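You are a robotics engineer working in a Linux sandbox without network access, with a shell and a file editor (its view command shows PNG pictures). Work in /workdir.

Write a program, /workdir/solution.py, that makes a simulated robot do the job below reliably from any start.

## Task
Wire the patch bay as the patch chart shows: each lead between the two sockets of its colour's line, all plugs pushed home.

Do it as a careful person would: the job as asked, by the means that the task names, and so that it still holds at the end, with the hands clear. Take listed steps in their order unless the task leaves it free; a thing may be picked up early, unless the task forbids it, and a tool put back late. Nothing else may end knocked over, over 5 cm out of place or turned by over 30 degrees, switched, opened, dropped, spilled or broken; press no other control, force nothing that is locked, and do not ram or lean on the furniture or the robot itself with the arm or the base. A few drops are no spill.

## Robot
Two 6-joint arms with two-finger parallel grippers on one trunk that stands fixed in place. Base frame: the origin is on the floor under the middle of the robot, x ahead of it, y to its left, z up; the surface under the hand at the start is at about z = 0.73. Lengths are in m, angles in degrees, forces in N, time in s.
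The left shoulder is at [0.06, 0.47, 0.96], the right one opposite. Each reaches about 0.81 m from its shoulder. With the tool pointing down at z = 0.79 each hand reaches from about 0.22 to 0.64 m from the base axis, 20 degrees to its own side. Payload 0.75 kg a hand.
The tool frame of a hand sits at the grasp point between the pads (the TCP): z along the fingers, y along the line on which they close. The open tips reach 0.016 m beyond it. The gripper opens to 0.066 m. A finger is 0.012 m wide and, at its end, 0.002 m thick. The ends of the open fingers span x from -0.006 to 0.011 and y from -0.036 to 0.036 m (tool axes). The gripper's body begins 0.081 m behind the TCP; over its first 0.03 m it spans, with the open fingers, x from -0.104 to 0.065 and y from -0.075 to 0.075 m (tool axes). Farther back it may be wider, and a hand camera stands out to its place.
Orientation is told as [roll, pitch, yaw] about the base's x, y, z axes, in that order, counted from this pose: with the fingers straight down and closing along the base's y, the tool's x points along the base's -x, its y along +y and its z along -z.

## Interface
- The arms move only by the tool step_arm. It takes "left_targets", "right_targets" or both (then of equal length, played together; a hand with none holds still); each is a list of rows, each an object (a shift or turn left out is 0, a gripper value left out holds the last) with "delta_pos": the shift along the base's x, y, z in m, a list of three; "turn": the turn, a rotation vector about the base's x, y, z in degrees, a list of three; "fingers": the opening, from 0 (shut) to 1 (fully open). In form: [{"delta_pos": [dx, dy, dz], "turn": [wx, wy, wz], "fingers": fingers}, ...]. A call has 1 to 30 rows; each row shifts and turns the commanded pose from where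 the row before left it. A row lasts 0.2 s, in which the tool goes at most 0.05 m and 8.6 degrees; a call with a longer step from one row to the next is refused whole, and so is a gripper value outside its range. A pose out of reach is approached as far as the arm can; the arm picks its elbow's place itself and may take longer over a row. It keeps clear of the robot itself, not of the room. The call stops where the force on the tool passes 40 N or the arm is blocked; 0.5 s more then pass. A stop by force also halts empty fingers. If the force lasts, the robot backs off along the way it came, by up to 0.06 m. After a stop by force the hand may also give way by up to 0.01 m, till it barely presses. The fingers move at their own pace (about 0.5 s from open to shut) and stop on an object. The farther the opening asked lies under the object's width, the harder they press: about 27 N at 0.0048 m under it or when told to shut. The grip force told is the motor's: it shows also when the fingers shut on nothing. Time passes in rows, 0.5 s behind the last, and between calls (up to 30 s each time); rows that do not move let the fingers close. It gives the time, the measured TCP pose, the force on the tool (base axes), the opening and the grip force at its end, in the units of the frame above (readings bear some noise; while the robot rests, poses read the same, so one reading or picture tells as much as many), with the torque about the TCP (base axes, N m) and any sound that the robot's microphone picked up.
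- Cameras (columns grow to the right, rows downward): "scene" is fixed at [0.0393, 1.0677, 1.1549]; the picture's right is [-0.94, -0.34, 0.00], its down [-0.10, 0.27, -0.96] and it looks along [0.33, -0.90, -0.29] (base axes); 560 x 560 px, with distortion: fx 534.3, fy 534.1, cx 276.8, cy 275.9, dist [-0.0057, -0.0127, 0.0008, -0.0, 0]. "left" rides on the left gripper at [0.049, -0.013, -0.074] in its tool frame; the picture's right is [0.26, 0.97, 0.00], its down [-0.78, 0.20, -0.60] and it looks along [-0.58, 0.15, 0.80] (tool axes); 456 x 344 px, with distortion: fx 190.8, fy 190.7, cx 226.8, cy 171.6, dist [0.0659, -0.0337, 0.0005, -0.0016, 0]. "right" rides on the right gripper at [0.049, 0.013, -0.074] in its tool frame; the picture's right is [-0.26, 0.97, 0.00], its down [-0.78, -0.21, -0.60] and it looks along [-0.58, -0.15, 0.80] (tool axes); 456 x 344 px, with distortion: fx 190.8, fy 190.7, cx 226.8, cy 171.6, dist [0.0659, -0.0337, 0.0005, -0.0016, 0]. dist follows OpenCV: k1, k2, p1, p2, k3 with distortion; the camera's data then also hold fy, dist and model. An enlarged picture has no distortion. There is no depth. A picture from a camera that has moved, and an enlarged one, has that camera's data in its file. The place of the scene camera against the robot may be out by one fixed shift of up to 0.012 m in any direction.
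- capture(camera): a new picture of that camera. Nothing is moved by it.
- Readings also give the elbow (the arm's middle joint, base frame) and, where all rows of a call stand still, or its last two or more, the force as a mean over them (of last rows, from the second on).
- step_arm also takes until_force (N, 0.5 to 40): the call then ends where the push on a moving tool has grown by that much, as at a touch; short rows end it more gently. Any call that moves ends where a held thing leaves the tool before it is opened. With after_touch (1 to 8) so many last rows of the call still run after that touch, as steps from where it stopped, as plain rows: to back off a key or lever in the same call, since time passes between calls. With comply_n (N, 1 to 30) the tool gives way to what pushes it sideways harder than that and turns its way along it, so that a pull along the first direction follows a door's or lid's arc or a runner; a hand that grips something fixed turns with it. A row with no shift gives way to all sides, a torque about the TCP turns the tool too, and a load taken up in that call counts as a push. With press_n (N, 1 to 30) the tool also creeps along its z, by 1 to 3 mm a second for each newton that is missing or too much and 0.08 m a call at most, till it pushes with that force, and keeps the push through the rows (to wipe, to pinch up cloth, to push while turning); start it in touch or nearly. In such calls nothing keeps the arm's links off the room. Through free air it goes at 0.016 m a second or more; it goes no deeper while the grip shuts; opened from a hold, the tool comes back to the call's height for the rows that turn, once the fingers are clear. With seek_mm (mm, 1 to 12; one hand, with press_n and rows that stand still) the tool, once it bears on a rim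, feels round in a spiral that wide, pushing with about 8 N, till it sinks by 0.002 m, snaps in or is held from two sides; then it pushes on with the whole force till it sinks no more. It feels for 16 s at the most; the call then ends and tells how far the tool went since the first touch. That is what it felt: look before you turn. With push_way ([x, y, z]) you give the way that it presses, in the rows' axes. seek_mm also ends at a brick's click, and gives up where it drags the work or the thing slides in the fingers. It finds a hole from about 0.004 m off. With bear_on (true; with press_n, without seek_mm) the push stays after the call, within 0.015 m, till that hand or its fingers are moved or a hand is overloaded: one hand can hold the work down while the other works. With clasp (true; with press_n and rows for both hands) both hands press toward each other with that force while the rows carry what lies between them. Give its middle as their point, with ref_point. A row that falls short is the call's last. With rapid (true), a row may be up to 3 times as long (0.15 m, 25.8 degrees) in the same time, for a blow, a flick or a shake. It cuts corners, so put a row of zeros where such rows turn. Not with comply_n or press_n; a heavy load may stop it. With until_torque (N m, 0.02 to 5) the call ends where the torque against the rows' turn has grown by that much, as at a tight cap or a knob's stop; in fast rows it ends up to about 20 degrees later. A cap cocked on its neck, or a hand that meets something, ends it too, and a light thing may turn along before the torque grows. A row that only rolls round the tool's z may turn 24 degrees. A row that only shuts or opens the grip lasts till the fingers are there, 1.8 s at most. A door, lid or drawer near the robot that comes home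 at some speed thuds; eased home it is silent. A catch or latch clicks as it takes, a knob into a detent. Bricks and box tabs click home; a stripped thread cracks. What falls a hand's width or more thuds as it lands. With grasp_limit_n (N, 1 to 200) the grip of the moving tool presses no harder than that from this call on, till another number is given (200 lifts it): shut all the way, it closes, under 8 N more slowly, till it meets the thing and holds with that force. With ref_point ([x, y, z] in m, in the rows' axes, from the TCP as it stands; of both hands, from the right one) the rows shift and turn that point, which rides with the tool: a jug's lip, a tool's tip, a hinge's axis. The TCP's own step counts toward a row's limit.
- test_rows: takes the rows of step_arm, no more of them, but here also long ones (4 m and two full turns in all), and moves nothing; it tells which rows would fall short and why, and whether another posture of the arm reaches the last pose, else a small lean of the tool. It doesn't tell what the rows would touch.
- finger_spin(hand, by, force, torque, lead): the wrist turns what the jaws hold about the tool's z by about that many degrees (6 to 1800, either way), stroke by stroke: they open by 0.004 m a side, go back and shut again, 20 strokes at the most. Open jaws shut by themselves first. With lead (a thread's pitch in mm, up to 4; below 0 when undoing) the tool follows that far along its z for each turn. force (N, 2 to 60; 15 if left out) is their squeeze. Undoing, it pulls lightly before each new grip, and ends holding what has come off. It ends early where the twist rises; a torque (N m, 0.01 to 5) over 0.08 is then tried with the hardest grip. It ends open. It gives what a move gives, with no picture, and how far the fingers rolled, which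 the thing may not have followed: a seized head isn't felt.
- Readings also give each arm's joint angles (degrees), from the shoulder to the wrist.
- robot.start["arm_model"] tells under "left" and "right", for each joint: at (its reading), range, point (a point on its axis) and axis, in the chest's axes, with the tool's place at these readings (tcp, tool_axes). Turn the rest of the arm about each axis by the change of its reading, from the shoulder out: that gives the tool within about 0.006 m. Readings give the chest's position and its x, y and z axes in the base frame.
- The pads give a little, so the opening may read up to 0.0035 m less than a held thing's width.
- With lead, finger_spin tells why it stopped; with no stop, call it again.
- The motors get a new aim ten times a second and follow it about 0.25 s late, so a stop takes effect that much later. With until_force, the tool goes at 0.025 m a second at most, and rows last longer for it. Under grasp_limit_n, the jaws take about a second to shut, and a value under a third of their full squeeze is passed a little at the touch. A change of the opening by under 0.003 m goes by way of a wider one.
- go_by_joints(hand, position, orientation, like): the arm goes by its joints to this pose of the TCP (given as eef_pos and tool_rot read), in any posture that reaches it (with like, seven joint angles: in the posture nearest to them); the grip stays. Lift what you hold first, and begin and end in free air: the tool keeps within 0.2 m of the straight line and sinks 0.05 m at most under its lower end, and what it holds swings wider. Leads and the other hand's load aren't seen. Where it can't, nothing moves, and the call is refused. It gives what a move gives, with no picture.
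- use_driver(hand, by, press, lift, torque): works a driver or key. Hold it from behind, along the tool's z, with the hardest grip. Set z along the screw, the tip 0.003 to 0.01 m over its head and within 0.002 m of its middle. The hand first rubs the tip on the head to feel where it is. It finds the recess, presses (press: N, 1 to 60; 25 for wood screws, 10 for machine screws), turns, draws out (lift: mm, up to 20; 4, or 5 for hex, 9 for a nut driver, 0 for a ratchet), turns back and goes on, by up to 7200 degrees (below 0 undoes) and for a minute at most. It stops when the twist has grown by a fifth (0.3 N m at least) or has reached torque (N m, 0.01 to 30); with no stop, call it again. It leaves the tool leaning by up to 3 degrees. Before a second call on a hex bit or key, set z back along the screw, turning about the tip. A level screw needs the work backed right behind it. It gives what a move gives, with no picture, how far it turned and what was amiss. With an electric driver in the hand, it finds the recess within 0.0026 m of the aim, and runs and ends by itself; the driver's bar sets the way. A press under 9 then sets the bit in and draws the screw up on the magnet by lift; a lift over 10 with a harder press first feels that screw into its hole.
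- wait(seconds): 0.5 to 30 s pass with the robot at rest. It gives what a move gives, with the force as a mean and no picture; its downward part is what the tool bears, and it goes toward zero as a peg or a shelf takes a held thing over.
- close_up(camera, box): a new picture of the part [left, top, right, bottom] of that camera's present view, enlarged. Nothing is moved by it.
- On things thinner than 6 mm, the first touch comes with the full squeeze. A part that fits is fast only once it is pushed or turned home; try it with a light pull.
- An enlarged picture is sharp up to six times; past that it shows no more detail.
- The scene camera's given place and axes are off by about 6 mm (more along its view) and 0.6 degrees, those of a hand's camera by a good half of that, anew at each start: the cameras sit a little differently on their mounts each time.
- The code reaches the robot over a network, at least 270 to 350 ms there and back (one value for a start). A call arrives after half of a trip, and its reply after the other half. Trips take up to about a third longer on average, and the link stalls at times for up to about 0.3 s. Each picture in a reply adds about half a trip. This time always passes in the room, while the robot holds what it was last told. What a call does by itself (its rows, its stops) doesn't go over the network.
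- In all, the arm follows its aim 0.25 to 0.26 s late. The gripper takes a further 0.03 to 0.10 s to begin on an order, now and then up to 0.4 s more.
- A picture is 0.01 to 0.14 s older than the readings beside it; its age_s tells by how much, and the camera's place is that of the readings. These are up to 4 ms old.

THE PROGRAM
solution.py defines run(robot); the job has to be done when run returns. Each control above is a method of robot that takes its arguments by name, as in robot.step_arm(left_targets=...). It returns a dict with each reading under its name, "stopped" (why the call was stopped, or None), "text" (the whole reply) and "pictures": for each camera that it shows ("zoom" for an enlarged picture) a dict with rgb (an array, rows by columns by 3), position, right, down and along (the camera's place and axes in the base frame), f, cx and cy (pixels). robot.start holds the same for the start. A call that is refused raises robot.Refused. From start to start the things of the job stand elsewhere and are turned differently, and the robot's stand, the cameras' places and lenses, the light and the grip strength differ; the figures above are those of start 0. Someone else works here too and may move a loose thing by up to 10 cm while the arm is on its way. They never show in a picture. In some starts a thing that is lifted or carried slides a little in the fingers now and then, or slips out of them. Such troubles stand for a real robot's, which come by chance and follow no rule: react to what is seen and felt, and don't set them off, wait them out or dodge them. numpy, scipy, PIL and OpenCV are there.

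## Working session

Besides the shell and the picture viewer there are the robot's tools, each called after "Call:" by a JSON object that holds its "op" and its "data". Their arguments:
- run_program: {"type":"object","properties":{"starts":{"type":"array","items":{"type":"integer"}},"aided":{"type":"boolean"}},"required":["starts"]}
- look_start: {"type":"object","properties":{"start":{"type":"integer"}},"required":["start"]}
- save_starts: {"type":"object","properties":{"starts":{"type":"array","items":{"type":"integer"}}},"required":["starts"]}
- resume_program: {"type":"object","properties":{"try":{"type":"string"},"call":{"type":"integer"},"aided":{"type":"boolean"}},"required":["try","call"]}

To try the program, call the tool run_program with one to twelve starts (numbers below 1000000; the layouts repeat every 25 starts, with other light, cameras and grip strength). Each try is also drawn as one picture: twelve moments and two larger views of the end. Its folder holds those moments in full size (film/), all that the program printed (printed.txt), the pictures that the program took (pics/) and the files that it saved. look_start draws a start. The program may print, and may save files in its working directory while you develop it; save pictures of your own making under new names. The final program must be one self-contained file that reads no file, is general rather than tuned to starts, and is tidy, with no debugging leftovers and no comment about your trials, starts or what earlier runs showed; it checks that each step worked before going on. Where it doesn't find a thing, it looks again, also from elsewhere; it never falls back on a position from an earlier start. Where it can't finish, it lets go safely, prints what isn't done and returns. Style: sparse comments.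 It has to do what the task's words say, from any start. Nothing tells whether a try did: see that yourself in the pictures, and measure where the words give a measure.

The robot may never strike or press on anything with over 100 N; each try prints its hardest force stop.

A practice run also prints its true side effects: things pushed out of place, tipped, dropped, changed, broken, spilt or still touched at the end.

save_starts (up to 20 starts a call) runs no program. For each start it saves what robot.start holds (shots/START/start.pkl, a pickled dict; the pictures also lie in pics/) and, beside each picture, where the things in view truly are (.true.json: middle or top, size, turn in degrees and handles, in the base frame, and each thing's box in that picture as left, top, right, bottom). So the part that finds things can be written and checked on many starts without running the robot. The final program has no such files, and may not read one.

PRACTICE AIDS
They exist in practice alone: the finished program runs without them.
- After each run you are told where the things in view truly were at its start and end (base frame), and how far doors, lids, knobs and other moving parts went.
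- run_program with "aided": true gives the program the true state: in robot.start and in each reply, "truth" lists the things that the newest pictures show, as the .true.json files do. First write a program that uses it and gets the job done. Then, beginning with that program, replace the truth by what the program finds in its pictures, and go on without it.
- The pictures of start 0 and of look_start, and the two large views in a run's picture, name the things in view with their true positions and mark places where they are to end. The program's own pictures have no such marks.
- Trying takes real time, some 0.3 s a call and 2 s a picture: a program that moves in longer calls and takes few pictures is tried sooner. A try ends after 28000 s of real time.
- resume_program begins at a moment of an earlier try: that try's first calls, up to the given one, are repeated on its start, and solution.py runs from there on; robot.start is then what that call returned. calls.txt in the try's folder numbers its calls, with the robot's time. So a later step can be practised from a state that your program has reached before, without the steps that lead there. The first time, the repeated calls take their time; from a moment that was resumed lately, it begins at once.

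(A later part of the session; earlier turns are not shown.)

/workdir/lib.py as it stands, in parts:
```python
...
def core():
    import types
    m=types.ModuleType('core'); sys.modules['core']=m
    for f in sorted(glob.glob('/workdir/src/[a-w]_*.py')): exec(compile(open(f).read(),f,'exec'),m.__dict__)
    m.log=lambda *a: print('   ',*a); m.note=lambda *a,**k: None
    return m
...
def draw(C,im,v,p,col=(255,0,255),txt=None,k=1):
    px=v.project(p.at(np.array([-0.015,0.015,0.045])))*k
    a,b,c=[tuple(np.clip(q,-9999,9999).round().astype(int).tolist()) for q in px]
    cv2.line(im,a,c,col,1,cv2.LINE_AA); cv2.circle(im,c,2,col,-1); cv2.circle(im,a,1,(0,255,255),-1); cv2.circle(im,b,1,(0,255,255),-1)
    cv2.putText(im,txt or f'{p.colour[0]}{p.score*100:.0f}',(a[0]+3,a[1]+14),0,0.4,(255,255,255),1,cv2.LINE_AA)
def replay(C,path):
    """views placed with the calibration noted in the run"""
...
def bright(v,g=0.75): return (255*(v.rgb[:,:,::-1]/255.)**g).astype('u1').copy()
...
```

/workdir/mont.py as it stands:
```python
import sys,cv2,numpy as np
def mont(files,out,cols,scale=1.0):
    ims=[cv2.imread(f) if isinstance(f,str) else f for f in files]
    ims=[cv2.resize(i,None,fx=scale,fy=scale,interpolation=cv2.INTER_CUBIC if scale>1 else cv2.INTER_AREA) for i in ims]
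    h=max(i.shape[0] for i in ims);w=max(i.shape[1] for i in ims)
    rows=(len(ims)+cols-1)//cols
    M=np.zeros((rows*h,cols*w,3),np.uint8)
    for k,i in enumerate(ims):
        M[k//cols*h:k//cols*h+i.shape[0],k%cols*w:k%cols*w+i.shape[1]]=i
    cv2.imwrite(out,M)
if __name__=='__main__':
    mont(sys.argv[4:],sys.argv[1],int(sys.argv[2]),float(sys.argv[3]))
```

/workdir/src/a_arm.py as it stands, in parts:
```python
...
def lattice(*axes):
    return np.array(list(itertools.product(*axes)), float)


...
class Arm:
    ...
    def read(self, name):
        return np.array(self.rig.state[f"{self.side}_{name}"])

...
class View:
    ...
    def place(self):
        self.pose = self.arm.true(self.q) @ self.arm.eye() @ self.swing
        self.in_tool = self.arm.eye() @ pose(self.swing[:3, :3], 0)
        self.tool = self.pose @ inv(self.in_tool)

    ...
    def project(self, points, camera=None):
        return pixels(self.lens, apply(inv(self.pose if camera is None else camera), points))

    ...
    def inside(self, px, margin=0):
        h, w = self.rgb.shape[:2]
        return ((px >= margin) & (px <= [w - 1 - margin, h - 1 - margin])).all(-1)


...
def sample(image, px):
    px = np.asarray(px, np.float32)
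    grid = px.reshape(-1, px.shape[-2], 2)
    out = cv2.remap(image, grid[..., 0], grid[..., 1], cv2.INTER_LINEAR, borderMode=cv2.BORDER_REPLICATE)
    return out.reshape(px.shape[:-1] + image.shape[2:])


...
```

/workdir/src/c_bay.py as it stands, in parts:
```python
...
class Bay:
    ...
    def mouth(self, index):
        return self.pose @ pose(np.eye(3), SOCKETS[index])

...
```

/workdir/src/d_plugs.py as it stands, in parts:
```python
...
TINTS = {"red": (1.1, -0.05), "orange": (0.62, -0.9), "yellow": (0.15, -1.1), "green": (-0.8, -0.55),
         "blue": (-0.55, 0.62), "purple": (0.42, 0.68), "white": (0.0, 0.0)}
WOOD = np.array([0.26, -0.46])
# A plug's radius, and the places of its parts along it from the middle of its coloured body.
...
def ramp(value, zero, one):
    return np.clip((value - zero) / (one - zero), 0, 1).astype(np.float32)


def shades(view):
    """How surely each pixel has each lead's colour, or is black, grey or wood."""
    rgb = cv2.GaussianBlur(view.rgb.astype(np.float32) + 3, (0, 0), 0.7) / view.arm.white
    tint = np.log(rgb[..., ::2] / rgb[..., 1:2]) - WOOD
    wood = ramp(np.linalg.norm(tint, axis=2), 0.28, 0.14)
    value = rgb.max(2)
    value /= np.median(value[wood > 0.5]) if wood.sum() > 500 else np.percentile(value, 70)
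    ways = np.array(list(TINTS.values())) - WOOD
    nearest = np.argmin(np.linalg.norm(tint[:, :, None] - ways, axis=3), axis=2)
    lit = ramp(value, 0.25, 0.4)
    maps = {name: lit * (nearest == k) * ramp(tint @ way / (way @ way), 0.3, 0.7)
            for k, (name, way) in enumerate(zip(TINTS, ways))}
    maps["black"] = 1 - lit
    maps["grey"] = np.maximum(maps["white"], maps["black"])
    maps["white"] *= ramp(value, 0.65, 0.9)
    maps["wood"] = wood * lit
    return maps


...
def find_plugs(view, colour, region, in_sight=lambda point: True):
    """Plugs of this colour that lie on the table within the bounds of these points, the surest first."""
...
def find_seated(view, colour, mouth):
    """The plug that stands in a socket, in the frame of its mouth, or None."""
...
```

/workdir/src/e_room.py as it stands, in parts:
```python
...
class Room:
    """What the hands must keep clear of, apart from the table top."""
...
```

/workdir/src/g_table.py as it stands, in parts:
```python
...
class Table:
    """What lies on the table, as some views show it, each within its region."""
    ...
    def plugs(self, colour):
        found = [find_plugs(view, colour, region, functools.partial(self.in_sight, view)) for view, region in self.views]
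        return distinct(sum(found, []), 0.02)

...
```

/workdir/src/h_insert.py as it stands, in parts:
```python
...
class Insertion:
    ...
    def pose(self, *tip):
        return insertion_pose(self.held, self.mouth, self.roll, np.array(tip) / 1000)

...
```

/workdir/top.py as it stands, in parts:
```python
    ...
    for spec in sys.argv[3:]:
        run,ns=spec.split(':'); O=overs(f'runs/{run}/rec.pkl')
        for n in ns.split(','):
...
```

View /workdir/v/a.png

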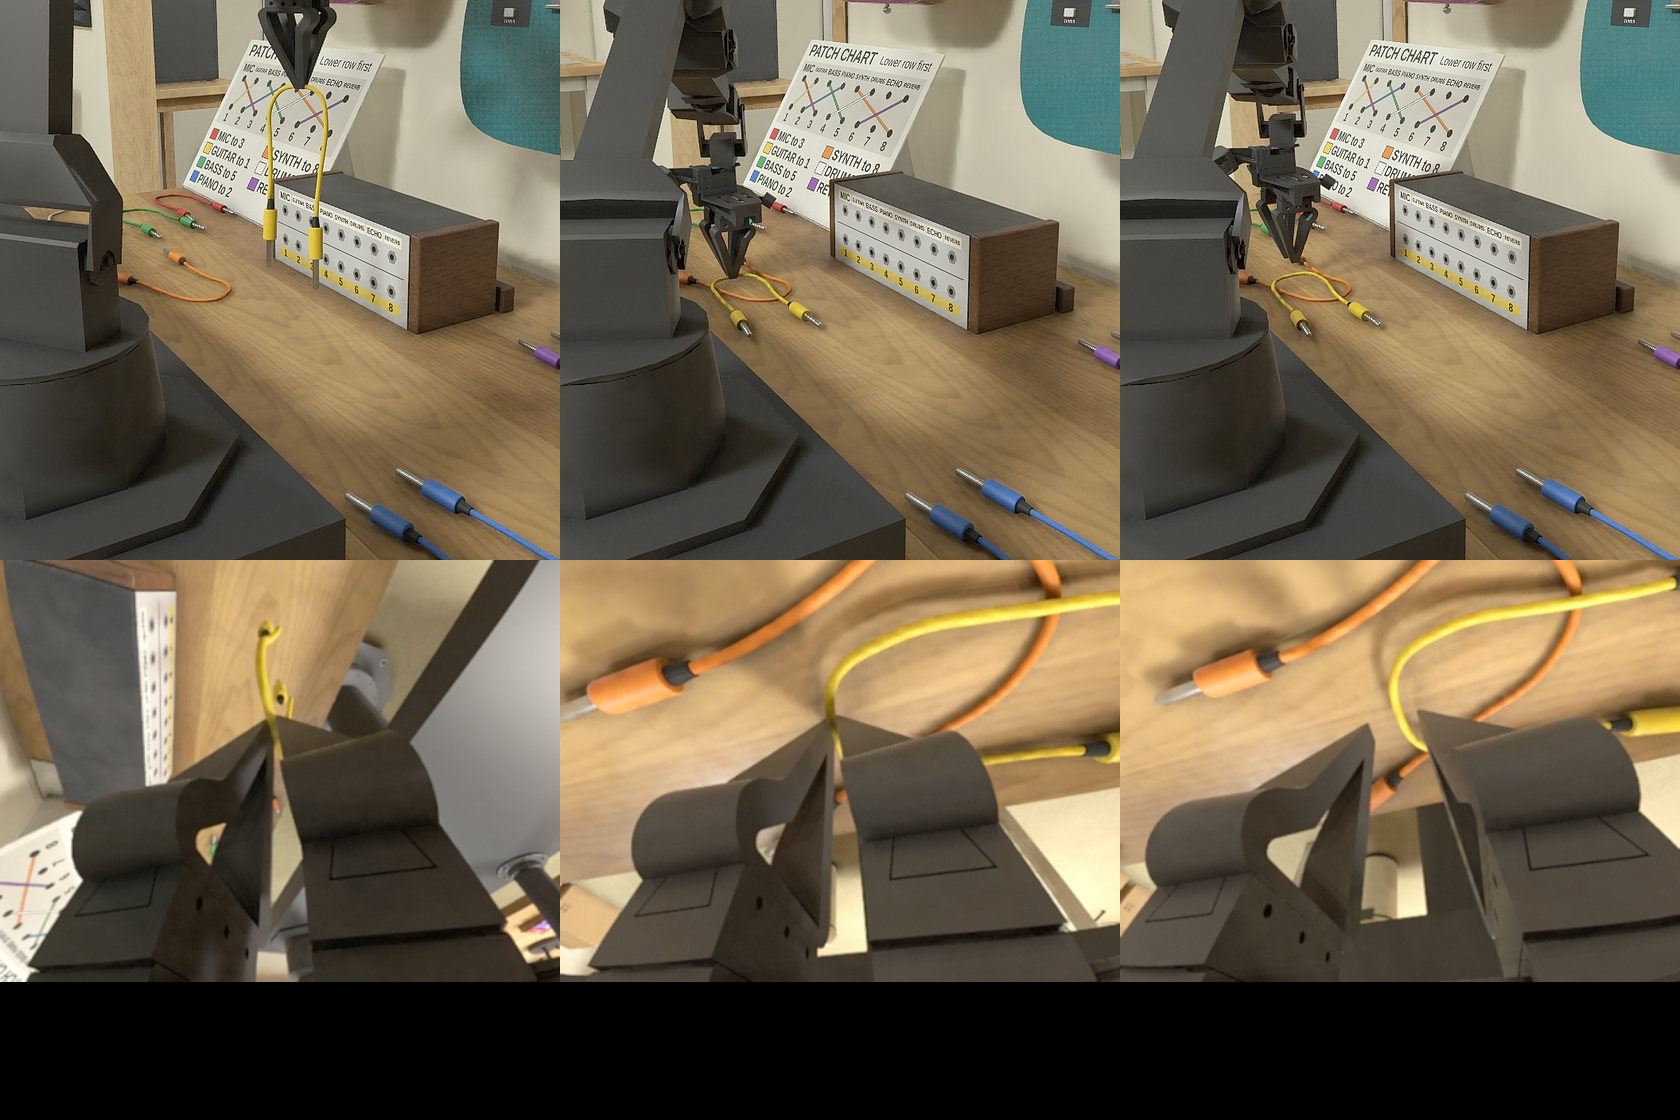

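```bash
cd /workdir && python3 - <<'EOF'
p='/workdir/src/d_plugs.py'; s=open(p).read()
old=s[s.index("    value /= np.median(value[wood > 0.5])"):s.index("    lit = ramp(value, 0.25, 0.4)")]
new='''    usual = np.median(value[wood > 0.5]) if wood.sum() > 500 else np.percentile(value, 70)
    # Brightness counts against that of the table nearby, which may lie in a shadow.
    light, share = (cv2.blur(v, (round(0.07 * view.lens["f"]) | 1,) * 2) for v in (wood * value, wood))
    value /= (light + 0.05 * usual) / (share + 0.05)
    ways = np.array(list(TINTS.values())) - WOOD
    nearest = np.argmax(tint @ ways.T - (ways ** 2).sum(1) / 2, axis=2)
'''
s=s.replace(old,new); open('/workdir/v/d_new.py','w').write(s)
EOF
cat > t49.py <<'EOF'
from lib import *
from mont import mont
import time
C=core(); C.log=lambda *a:None
old=C.shades; D=dict(C.__dict__); exec(open('v/d_new.py').read(),D); new=D['shades']
COL={'red':(0,0,255),'orange':(0,140,255),'yellow':(0,230,230),'green':(0,180,0),'blue':(255,100,0),'purple':(200,0,160),'white':(255,255,255),'wood':(70,70,70)}
ims=[]
for run,n in (('012_start9',150),('012_start9',152),('012_start0',190),('012_start2',186)):
    rig,bay,V=replay(C,f'runs/{run}/rec.pkl'); v=min(V,key=lambda v:abs(v.n-n)); ims.append(bright(v))
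    for f in (old,new):
        t=time.time(); S=f(v); print(round(time.time()-t,3),v.lens['f']); ims.append(np.clip(sum(S[k][...,None]*np.array(c) for k,c in COL.items()),0,255).astype('u1'))
mont(ims,'v/a.png',3,1.0)
EOF
python3 t49.py
```

```text
0.256 368.5
0.093 368.5
0.155 366.2
0.075 366.2
0.14 350.4
0.062 350.4
0.168 367.5
0.09 367.5
```

View /workdir/v/a.png

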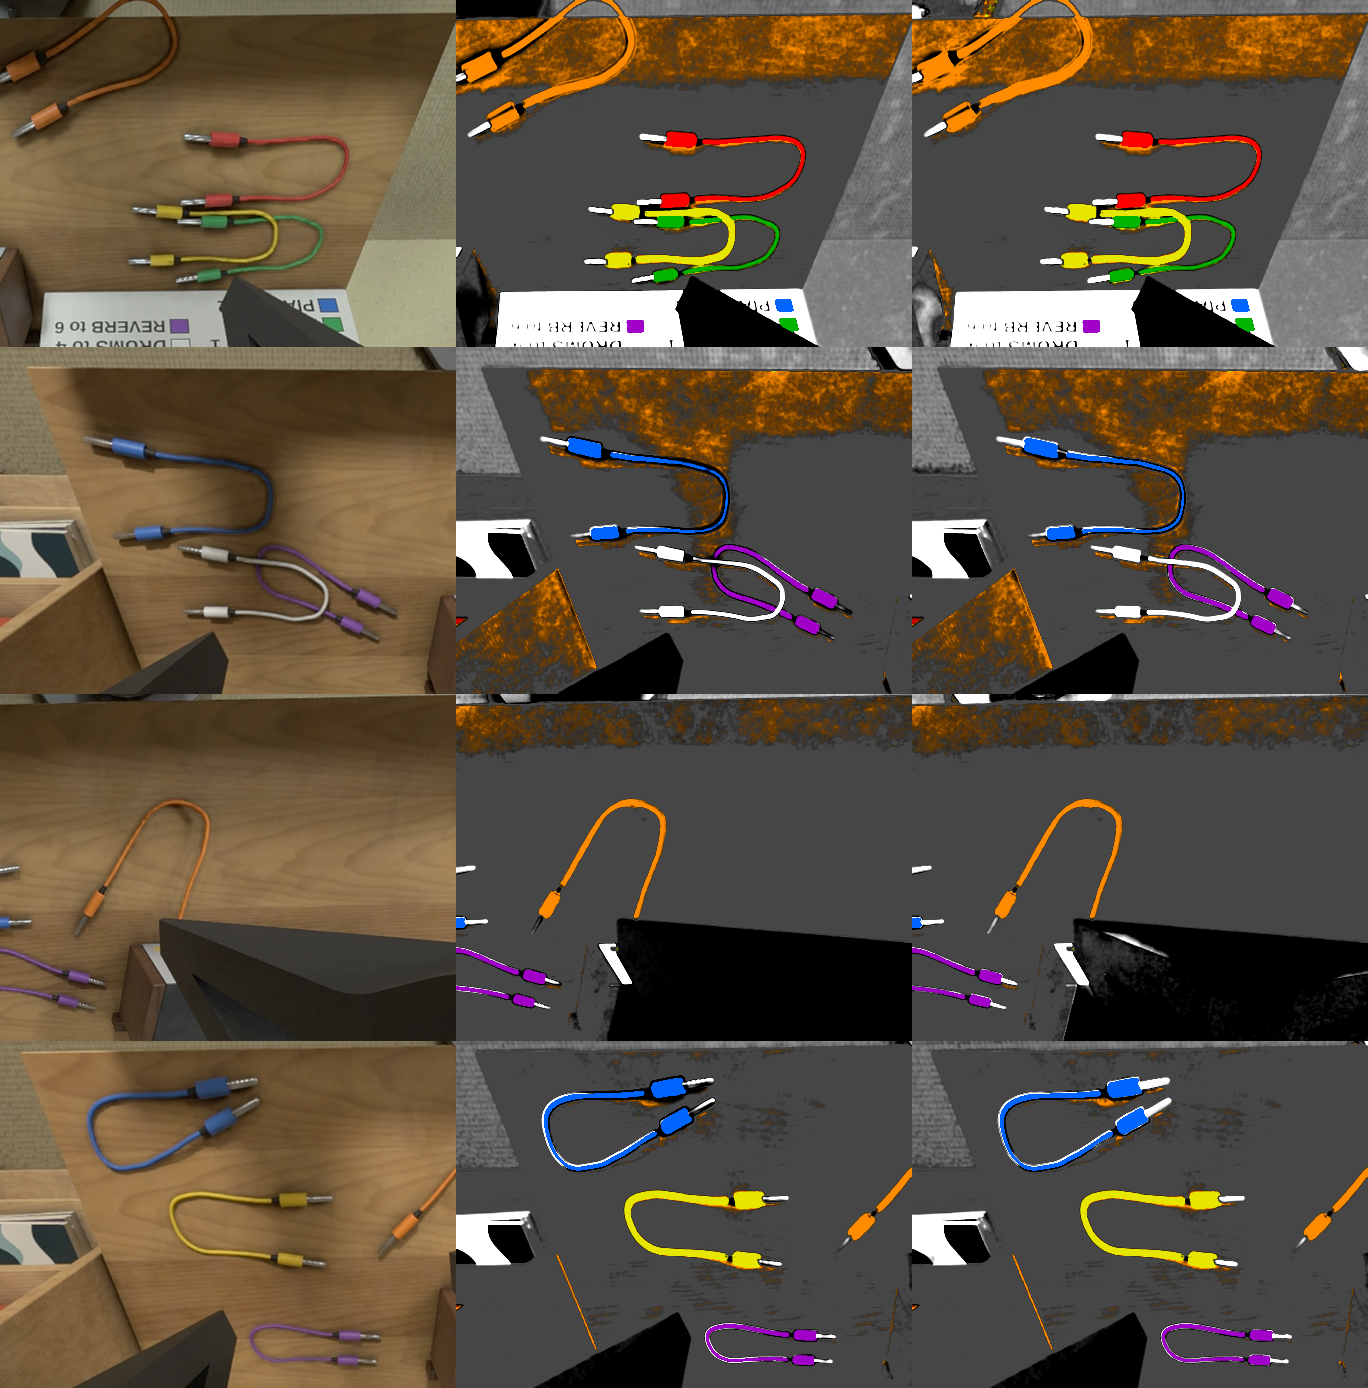

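```bash
cd /workdir && cat > t50.py <<'EOF'
from lib import *
C=core(); C.log=lambda *a:None
for run in ('012_start9','012_start0','012_start2','012_start13','011_start4','011_start20'):
    rig,bay,V=replay(C,f'runs/{run}/rec.pkl'); O=[v for v in V if v.tag=='over'][:4]
    for v in O[1::2]:
        rgb=cv2.GaussianBlur(v.rgb.astype(np.float32)+3,(0,0),1.5)/v.arm.white
        tint=np.log(rgb[...,::2]/rgb[...,1:2])-C.WOOD; value=rgb.max(2); w=np.linalg.norm(tint,axis=2)<0.21; usual=np.median(value[w])
        G=C.lattice(np.arange(-0.23,0.0,0.002),v.arm.sign*np.arange(0.2,0.56,0.002),[0])+[*bay.place[:2],0.73]; px=v.project(G); px=px[v.inside(px)]
        t=C.sample(tint,px); l=np.log(C.sample(value,px)/usual); m=np.linalg.norm(t,axis=1)<0.45
        print(run[4:],v.arm.side[0],round(float(usual),2),' '.join(f'{c:.1f}:{np.median(t[k,0]):.2f},{np.median(t[k,1]):.2f}' for c in np.arange(0.2,-1.3,-0.2) if (k:=m&(abs(l-c)<0.1)).sum()>100))
EOF
python3 t50.py
```

```text
start9 l 0.47 0.2:0.03,-0.05 0.0:0.05,-0.05 -0.2:0.07,-0.07 -0.4:0.09,-0.12 -0.6:0.14,-0.28 -0.8:0.16,-0.31 -1.0:0.17,-0.32
start9 r 0.58 0.2:0.01,-0.02 0.0:0.02,-0.03 -0.2:0.03,-0.07 -0.4:0.06,-0.14 -0.6:0.09,-0.23 -0.8:0.11,-0.28 -1.0:0.13,-0.35
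start0 l 0.79 0.2:0.00,-0.01 0.0:0.02,-0.02 -0.2:0.03,-0.02 -0.4:0.04,-0.04 -0.6:0.08,-0.12 -0.8:0.12,-0.27 -1.0:0.14,-0.31
start0 r 0.51 0.2:-0.00,-0.00 0.0:0.02,-0.05 -0.2:0.04,-0.09 -0.4:0.05,-0.14 -0.6:0.08,-0.22 -0.8:0.12,-0.31 -1.0:0.13,-0.31
start2 l 0.68 0.2:-0.00,-0.00 0.0:0.02,0.01 -0.2:0.03,-0.01 -0.4:0.04,-0.05 -0.6:0.08,-0.11
start2 r 0.49 0.2:0.04,-0.03 0.0:0.05,-0.05 -0.2:0.06,-0.09 -0.4:0.07,-0.10 -0.6:0.08,-0.21
start13 l 0.79 0.2:0.00,-0.00 0.0:0.02,0.01 -0.2:0.03,-0.01 -0.4:0.03,-0.04 -0.6:0.05,-0.07
start13 r 0.72 0.2:-0.03,0.02 0.0:-0.01,-0.01 -0.2:0.01,-0.02 -0.4:0.00,-0.06 -0.6:0.03,-0.14
start4 l 0.93 0.2:-0.01,0.01 0.0:0.02,0.02 -0.2:0.04,0.01 -0.4:0.03,-0.02 -0.6:0.01,-0.06
start4 r 0.85 0.2:-0.03,0.02 0.0:-0.00,-0.02 -0.2:0.01,-0.05 -0.4:0.00,-0.04 -0.6:0.02,-0.08 -0.8:0.03,-0.08
start20 l 0.65 0.2:0.02,-0.01 0.0:0.03,0.01 -0.2:0.05,-0.03 -0.4:0.06,-0.09 -0.6:0.08,-0.13 -0.8:0.09,-0.11
start20 r 0.71 0.2:0.01,0.01 0.0:0.02,-0.02 -0.2:0.03,-0.05 -0.4:0.04,-0.08 -0.6:0.02,-0.05
```

```bash
cd /workdir && python3 - <<'EOF'
p='/workdir/src/d_plugs.py'; s=open(p).read()
a=s.index("def shades(view):"); b=s.index("    lit = ramp(value, 0.25, 0.4)")
new='''def lighting(view):
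    """The picture's tints against the table's, and its brightness against the table's, both freed of shadows."""
    size, height = view.rgb.shape[1::-1], view.pose[2, 3] - TABLE
    small = cv2.resize(view.rgb, None, fx=0.25, fy=0.25, interpolation=cv2.INTER_AREA)
    ground = cv2.resize(cv2.medianBlur(small, min(round(0.011 * view.lens["f"] / height), 98) | 1), size)
    rgb = np.array([cv2.GaussianBlur(image.astype(np.float32) + 3, (0, 0), 0.7) for image in (view.rgb, ground)])
    rgb /= view.arm.white
    (tint, around), (value, light) = np.log(rgb[..., ::2] / rgb[..., 1:2]) - WOOD, rgb.max(3)
    shadow = np.clip(around @ SHADOW, 0, 0.4)[..., None] * SHADOW
    table = ramp(np.linalg.norm(around - shadow, axis=2), 0.18, 0.1)
    usual = np.median(light[table > 0.5]) if table.sum() > 500 else np.percentile(value, 70)
    return tint - table[..., None] * shadow, value / (usual + table * np.minimum(light - usual, 0))


def shades(view):
    """How surely each pixel has each lead's colour, or is black, grey or wood."""
    tint, value = lighting(view)
    wood = ramp(np.linalg.norm(tint, axis=2), 0.28, 0.14)
    ways = np.array(list(TINTS.values())) - WOOD
    nearest = np.argmax(tint @ ways.T - (ways ** 2).sum(1) / 2, axis=2)
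'''
s=s[:a]+new+s[b:]
s=s.replace("WOOD = np.array([0.26, -0.46])","WOOD, SHADOW = np.array([0.26, -0.46]), np.array([0.39, -0.92])")
open('/workdir/v/d_new.py','w').write(s)
EOF
sed -i "s/(('012_start9',150),.*):$/(('012_start9',150),('012_start9',152),('012_start9',154),('012_start9',162),('012_start13',136)):/" t49.py; python3 t49.py
```

```text
0.192 368.5
0.126 368.5
0.218 366.2
0.138 366.2
0.149 482.2
0.112 482.2
0.161 495.7
0.147 495.7
0.173 650.3
0.121 650.3
```

View /workdir/v/a.png

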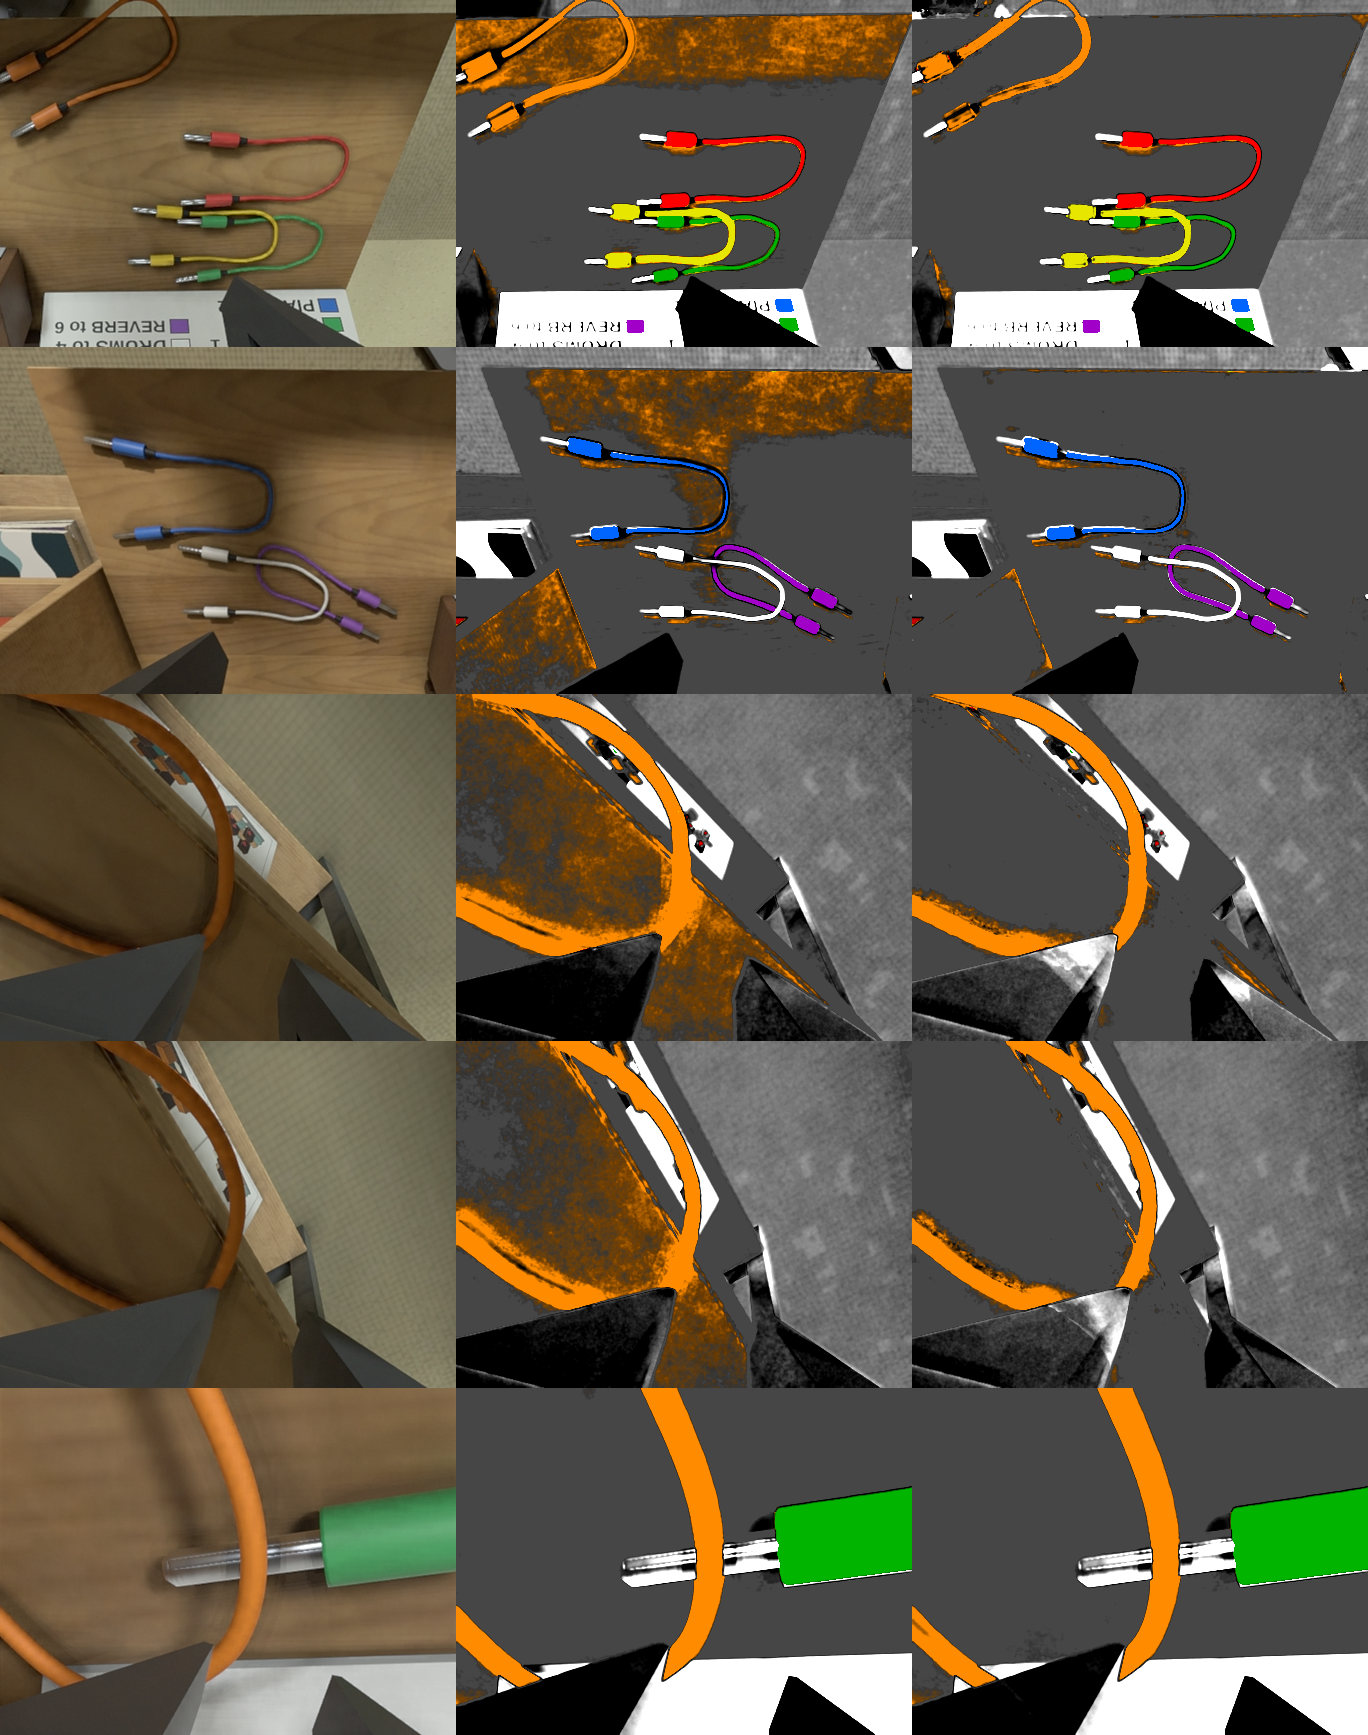

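```bash
cd /workdir && cat > t51.py <<'EOF'
from top import *
import collections
old=C.shades; D=dict(C.__dict__); exec(open('v/d_new.py').read(),D); new=D['shades']
R=collections.defaultdict(list)
for run in ('012_start9','012_start0','012_start2','012_start13','011_start4','011_start20'):
    rig,bay,V=replay(C,f'runs/{run}/rec.pkl'); O=[v for v in V if v.tag=='over'][:4]; room=C.Room(rig,bay)
    H=[v for v in V if v.tag=='hover'][:30]; S=[v for v in V if v.tag=='after'][:14]
    regs=[C.lattice((-0.26,0.17),np.multiply(ys,s),[0])+[*bay.place[:2],C.TABLE] for s in (1,-1) for ys in ((-0.16,0.29),(0.11,0.58))]
    for name,f in (('old',old),('new',new)):
        for v in O+H+S: v.__dict__['shades']=f(v)
        T=C.Table(room,list(zip(O,regs)))
        print(run[4:],name,' '.join(c[0]+':'+','.join(f'{p.score*100:.0f}' for p in T.plugs(c)) for c in C.TINTS))
        for v in H:
            P=C.find_plugs(v,v.kw['colour'],v.kw['plug']['centre']+[[-0.03],[0.03]]); R[name,'hover',v.kw['colour']].append(P[0].score if P else 0)
        for v in S:
            bay.place=v.kw['place']; got=[]; C.log=lambda *a:got.append(a[-1]); C.find_seated(v,v.kw['colour'],bay.mouth(v.kw['sock'])); C.log=lambda *a:None; R[name,'seat',v.kw['colour']].append(got[0])
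        bay.place=O[0].kw['place']
for k in sorted(R,key=lambda k:k[::-1]): print(k,np.round(R[k],2))
EOF
python3 t51.py
```

```text
start9 old r:93,93 o:90,60,49,47 y:88,75 g:92,88 b:88,87 p:79,77 w:79,74,57,49
start9 new r:92,91 o:69,52,47 y:84,66 g:84,80 b:87,87 p:79,77 w:81,80,56,51,46
start0 old r:86,85 o:67,66,51,45 y:90,88,46 g:91,77 b:91,88 p:86,81 w:77,69,50,47
start0 new r:86,85 o:73,55 y:94,88 g:84,73 b:91,88 p:85,80 w:77,69,49,46
start2 old r:86,80 o:77,59 y:91,79 g:91,87 b:76,74,47 p:91,86 w:86,80
start2 new r:87,81 o:70,51 y:87,75 g:88,83 b:77,75,47 p:88,86 w:84,80
start13 old r:85,78 o:80,65 y:90,78,46 g:90,88 b:90,87,47 p:86,84,45 w:78,74,53,46
start13 new r:86,79 o:73,66 y:88,78 g:84,81 b:90,87,47 p:85,82 w:78,75,53,46
start4 old r:91,88 o:82,75 y:89,79,50,48 g:92,90 b:87,84,46 p:94,93 w:88,87,56,52,51,50,49,48,48,46
start4 new r:91,87 o:77,73 y:88,80,45 g:86,83 b:86,84,46 p:92,92 w:87,86,57,56,52,51,50,49,48,48,46
start20 old r:91,88 o:71,68,53 y:77,75,46,45 g:85,85 b:91,88 p:85,81 w:77,77,55,53,46
start20 new r:92,87 o:72,68 y:74,72 g:85,83 b:91,88 p:86,80 w:77,77,55,53,45
('new', 'hover', 'blue') [0.95 0.91 0.89 0.86 0.82 0.82 0.94 0.85 0.79 0.74 0.81 0.83]
('old', 'hover', 'blue') [0.95 0.9  0.9  0.86 0.9  0.83 0.94 0.85 0.77 0.79 0.83 0.83]
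('new', 'seat', 'blue') [0.82 0.8  0.78 0.86]
('old', 'seat', 'blue') [0.83 0.8  0.81 0.86]
('new', 'hover', 'green') [0.88 0.88 0.59 0.74 0.84 0.88]
('old', 'hover', 'green') [0.88 0.86 0.6  0.73 0.83 0.86]
('new', 'seat', 'green') [0.86 0.84 0.84 0.82]
('old', 'seat', 'green') [0.87 0.83 0.84 0.83]
('new', 'hover', 'orange') [0.85 0.83 0.81 0.78 0.84 0.62 0.91 0.9  0.76 0.75 0.65 0.55 0.61 0.64 0.94 0.96 0.86 0.88 0.91 0.92]
('old', 'hover', 'orange') [0.92 0.85 0.85 0.78 0.87 0.84 0.88 0.83 0.82 0.57 0.7  0.55 0.56 0.75 0.96 0.94 0.88 0.88 0.91 0.92]
('new', 'seat', 'orange') [0.77 0.78 0.74 0.75 0.78 0.76 0.69]
('old', 'seat', 'orange') [0.85 0.81 0.79 0.76 0.79 0.8  0.68]
('new', 'hover', 'purple') [0.91 0.88 0.92 0.9  0.77 0.84]
('old', 'hover', 'purple') [0.89 0.88 0.92 0.9  0.77 0.84]
('new', 'seat', 'purple') [0.84 0.85 0.83 0.87]
('old', 'seat', 'purple') [0.86 0.85 0.83 0.87]
('new', 'hover', 'red') [0.95 0.96 0.87 0.76 0.95 0.89 0.89 0.87]
('old', 'hover', 'red') [0.94 0.93 0.9  0.75 0.95 0.89 0.9  0.86]
('new', 'seat', 'red') [0.85 0.79 0.83 0.8 ]
('old', 'seat', 'red') [0.85 0.78 0.82 0.76]
('new', 'hover', 'white') [0.86 0.84 0.81 0.84]
('old', 'hover', 'white') [0.81 0.82 0.82 0.81]
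('new', 'seat', 'white') [0.57 0.4  0.64 0.43]
('old', 'seat', 'white') [0.57 0.38 0.64 0.4 ]
('new', 'hover', 'yellow') [0.94 0.9  0.84 0.77 0.91 0.82 0.94 0.93 0.87 0.95]
('old', 'hover', 'yellow') [0.95 0.88 0.88 0.77 0.95 0.86 0.95 0.93 0.88 0.94]
('new', 'seat', 'yellow') [0.74 0.85 0.76 0.8 ]
('old', 'seat', 'yellow') [0.75 0.85 0.77 0.78]
```

```bash
cd /workdir && cat mk.sh && wc -l src/*.py && ls && ls runs | tail -30
```

```text
#!/bin/bash
cd /workdir; cat src/[a-w]_*.py src/dev_rec.py src/$1.py > solution.py; python3 -m py_compile solution.py && echo built
   360 src/a_arm.py
    56 src/b_grid.py
   163 src/c_bay.py
   234 src/d_plugs.py
    32 src/dev_rec.py
   102 src/e_room.py
    40 src/f_chart.py
   111 src/g_table.py
   172 src/h_insert.py
   317 src/i_job.py
   354 src/j_job.py
    93 src/x_exp1.py
   107 src/x_exp2.py
    94 src/x_exp3.py
    13 src/x_full.py
    31 src/x_survey.py
  2279 total
__pycache__
an1.py
an2.py
an3.py
an4.py
an5.py
an6.py
an7.py
dyn.pkl
fr.pkl
lib.py
mk.sh
mont.py
old
pics
plot.py
pnp.pkl
runs
shots
solution.py
src
start0
sumlog.py
t1.py
t10.py
t11.py
t12.py
t13.py
t14.py
t15.py
t16.py
t17.py
t18.py
t19.py
t2.py
t20.py
t21.py
t22.py
t23.py
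t24.py
t25.py
t26.py
t27.py
t28.py
t29.py
t3.py
t30.py
t31.py
t32.py
t33.py
t34.py
t35.py
t36.py
t37.py
t38.py
t39.py
t4.py
t40.py
t41.py
t42.py
t43.py
t44.py
t45.py
t46.py
t47.py
t48.py
t49.py
t5.py
t50.py
t51.py
t6.py
t7.py
t8.py
t9.py
top.py
v
007_start2
007_start20
007_start23
007_start3
007_start5
007_start7
007_start9
008_start0
008_start2
008_start20
008_start9
009_start0
009_start13
009_start2
009_start20
009_start4
009_start9
010_start13
010_start20
011_start0
011_start13
011_start2
011_start20
011_start4
011_start9
012_start0
012_start13
012_start2
012_start9
013_start2
```

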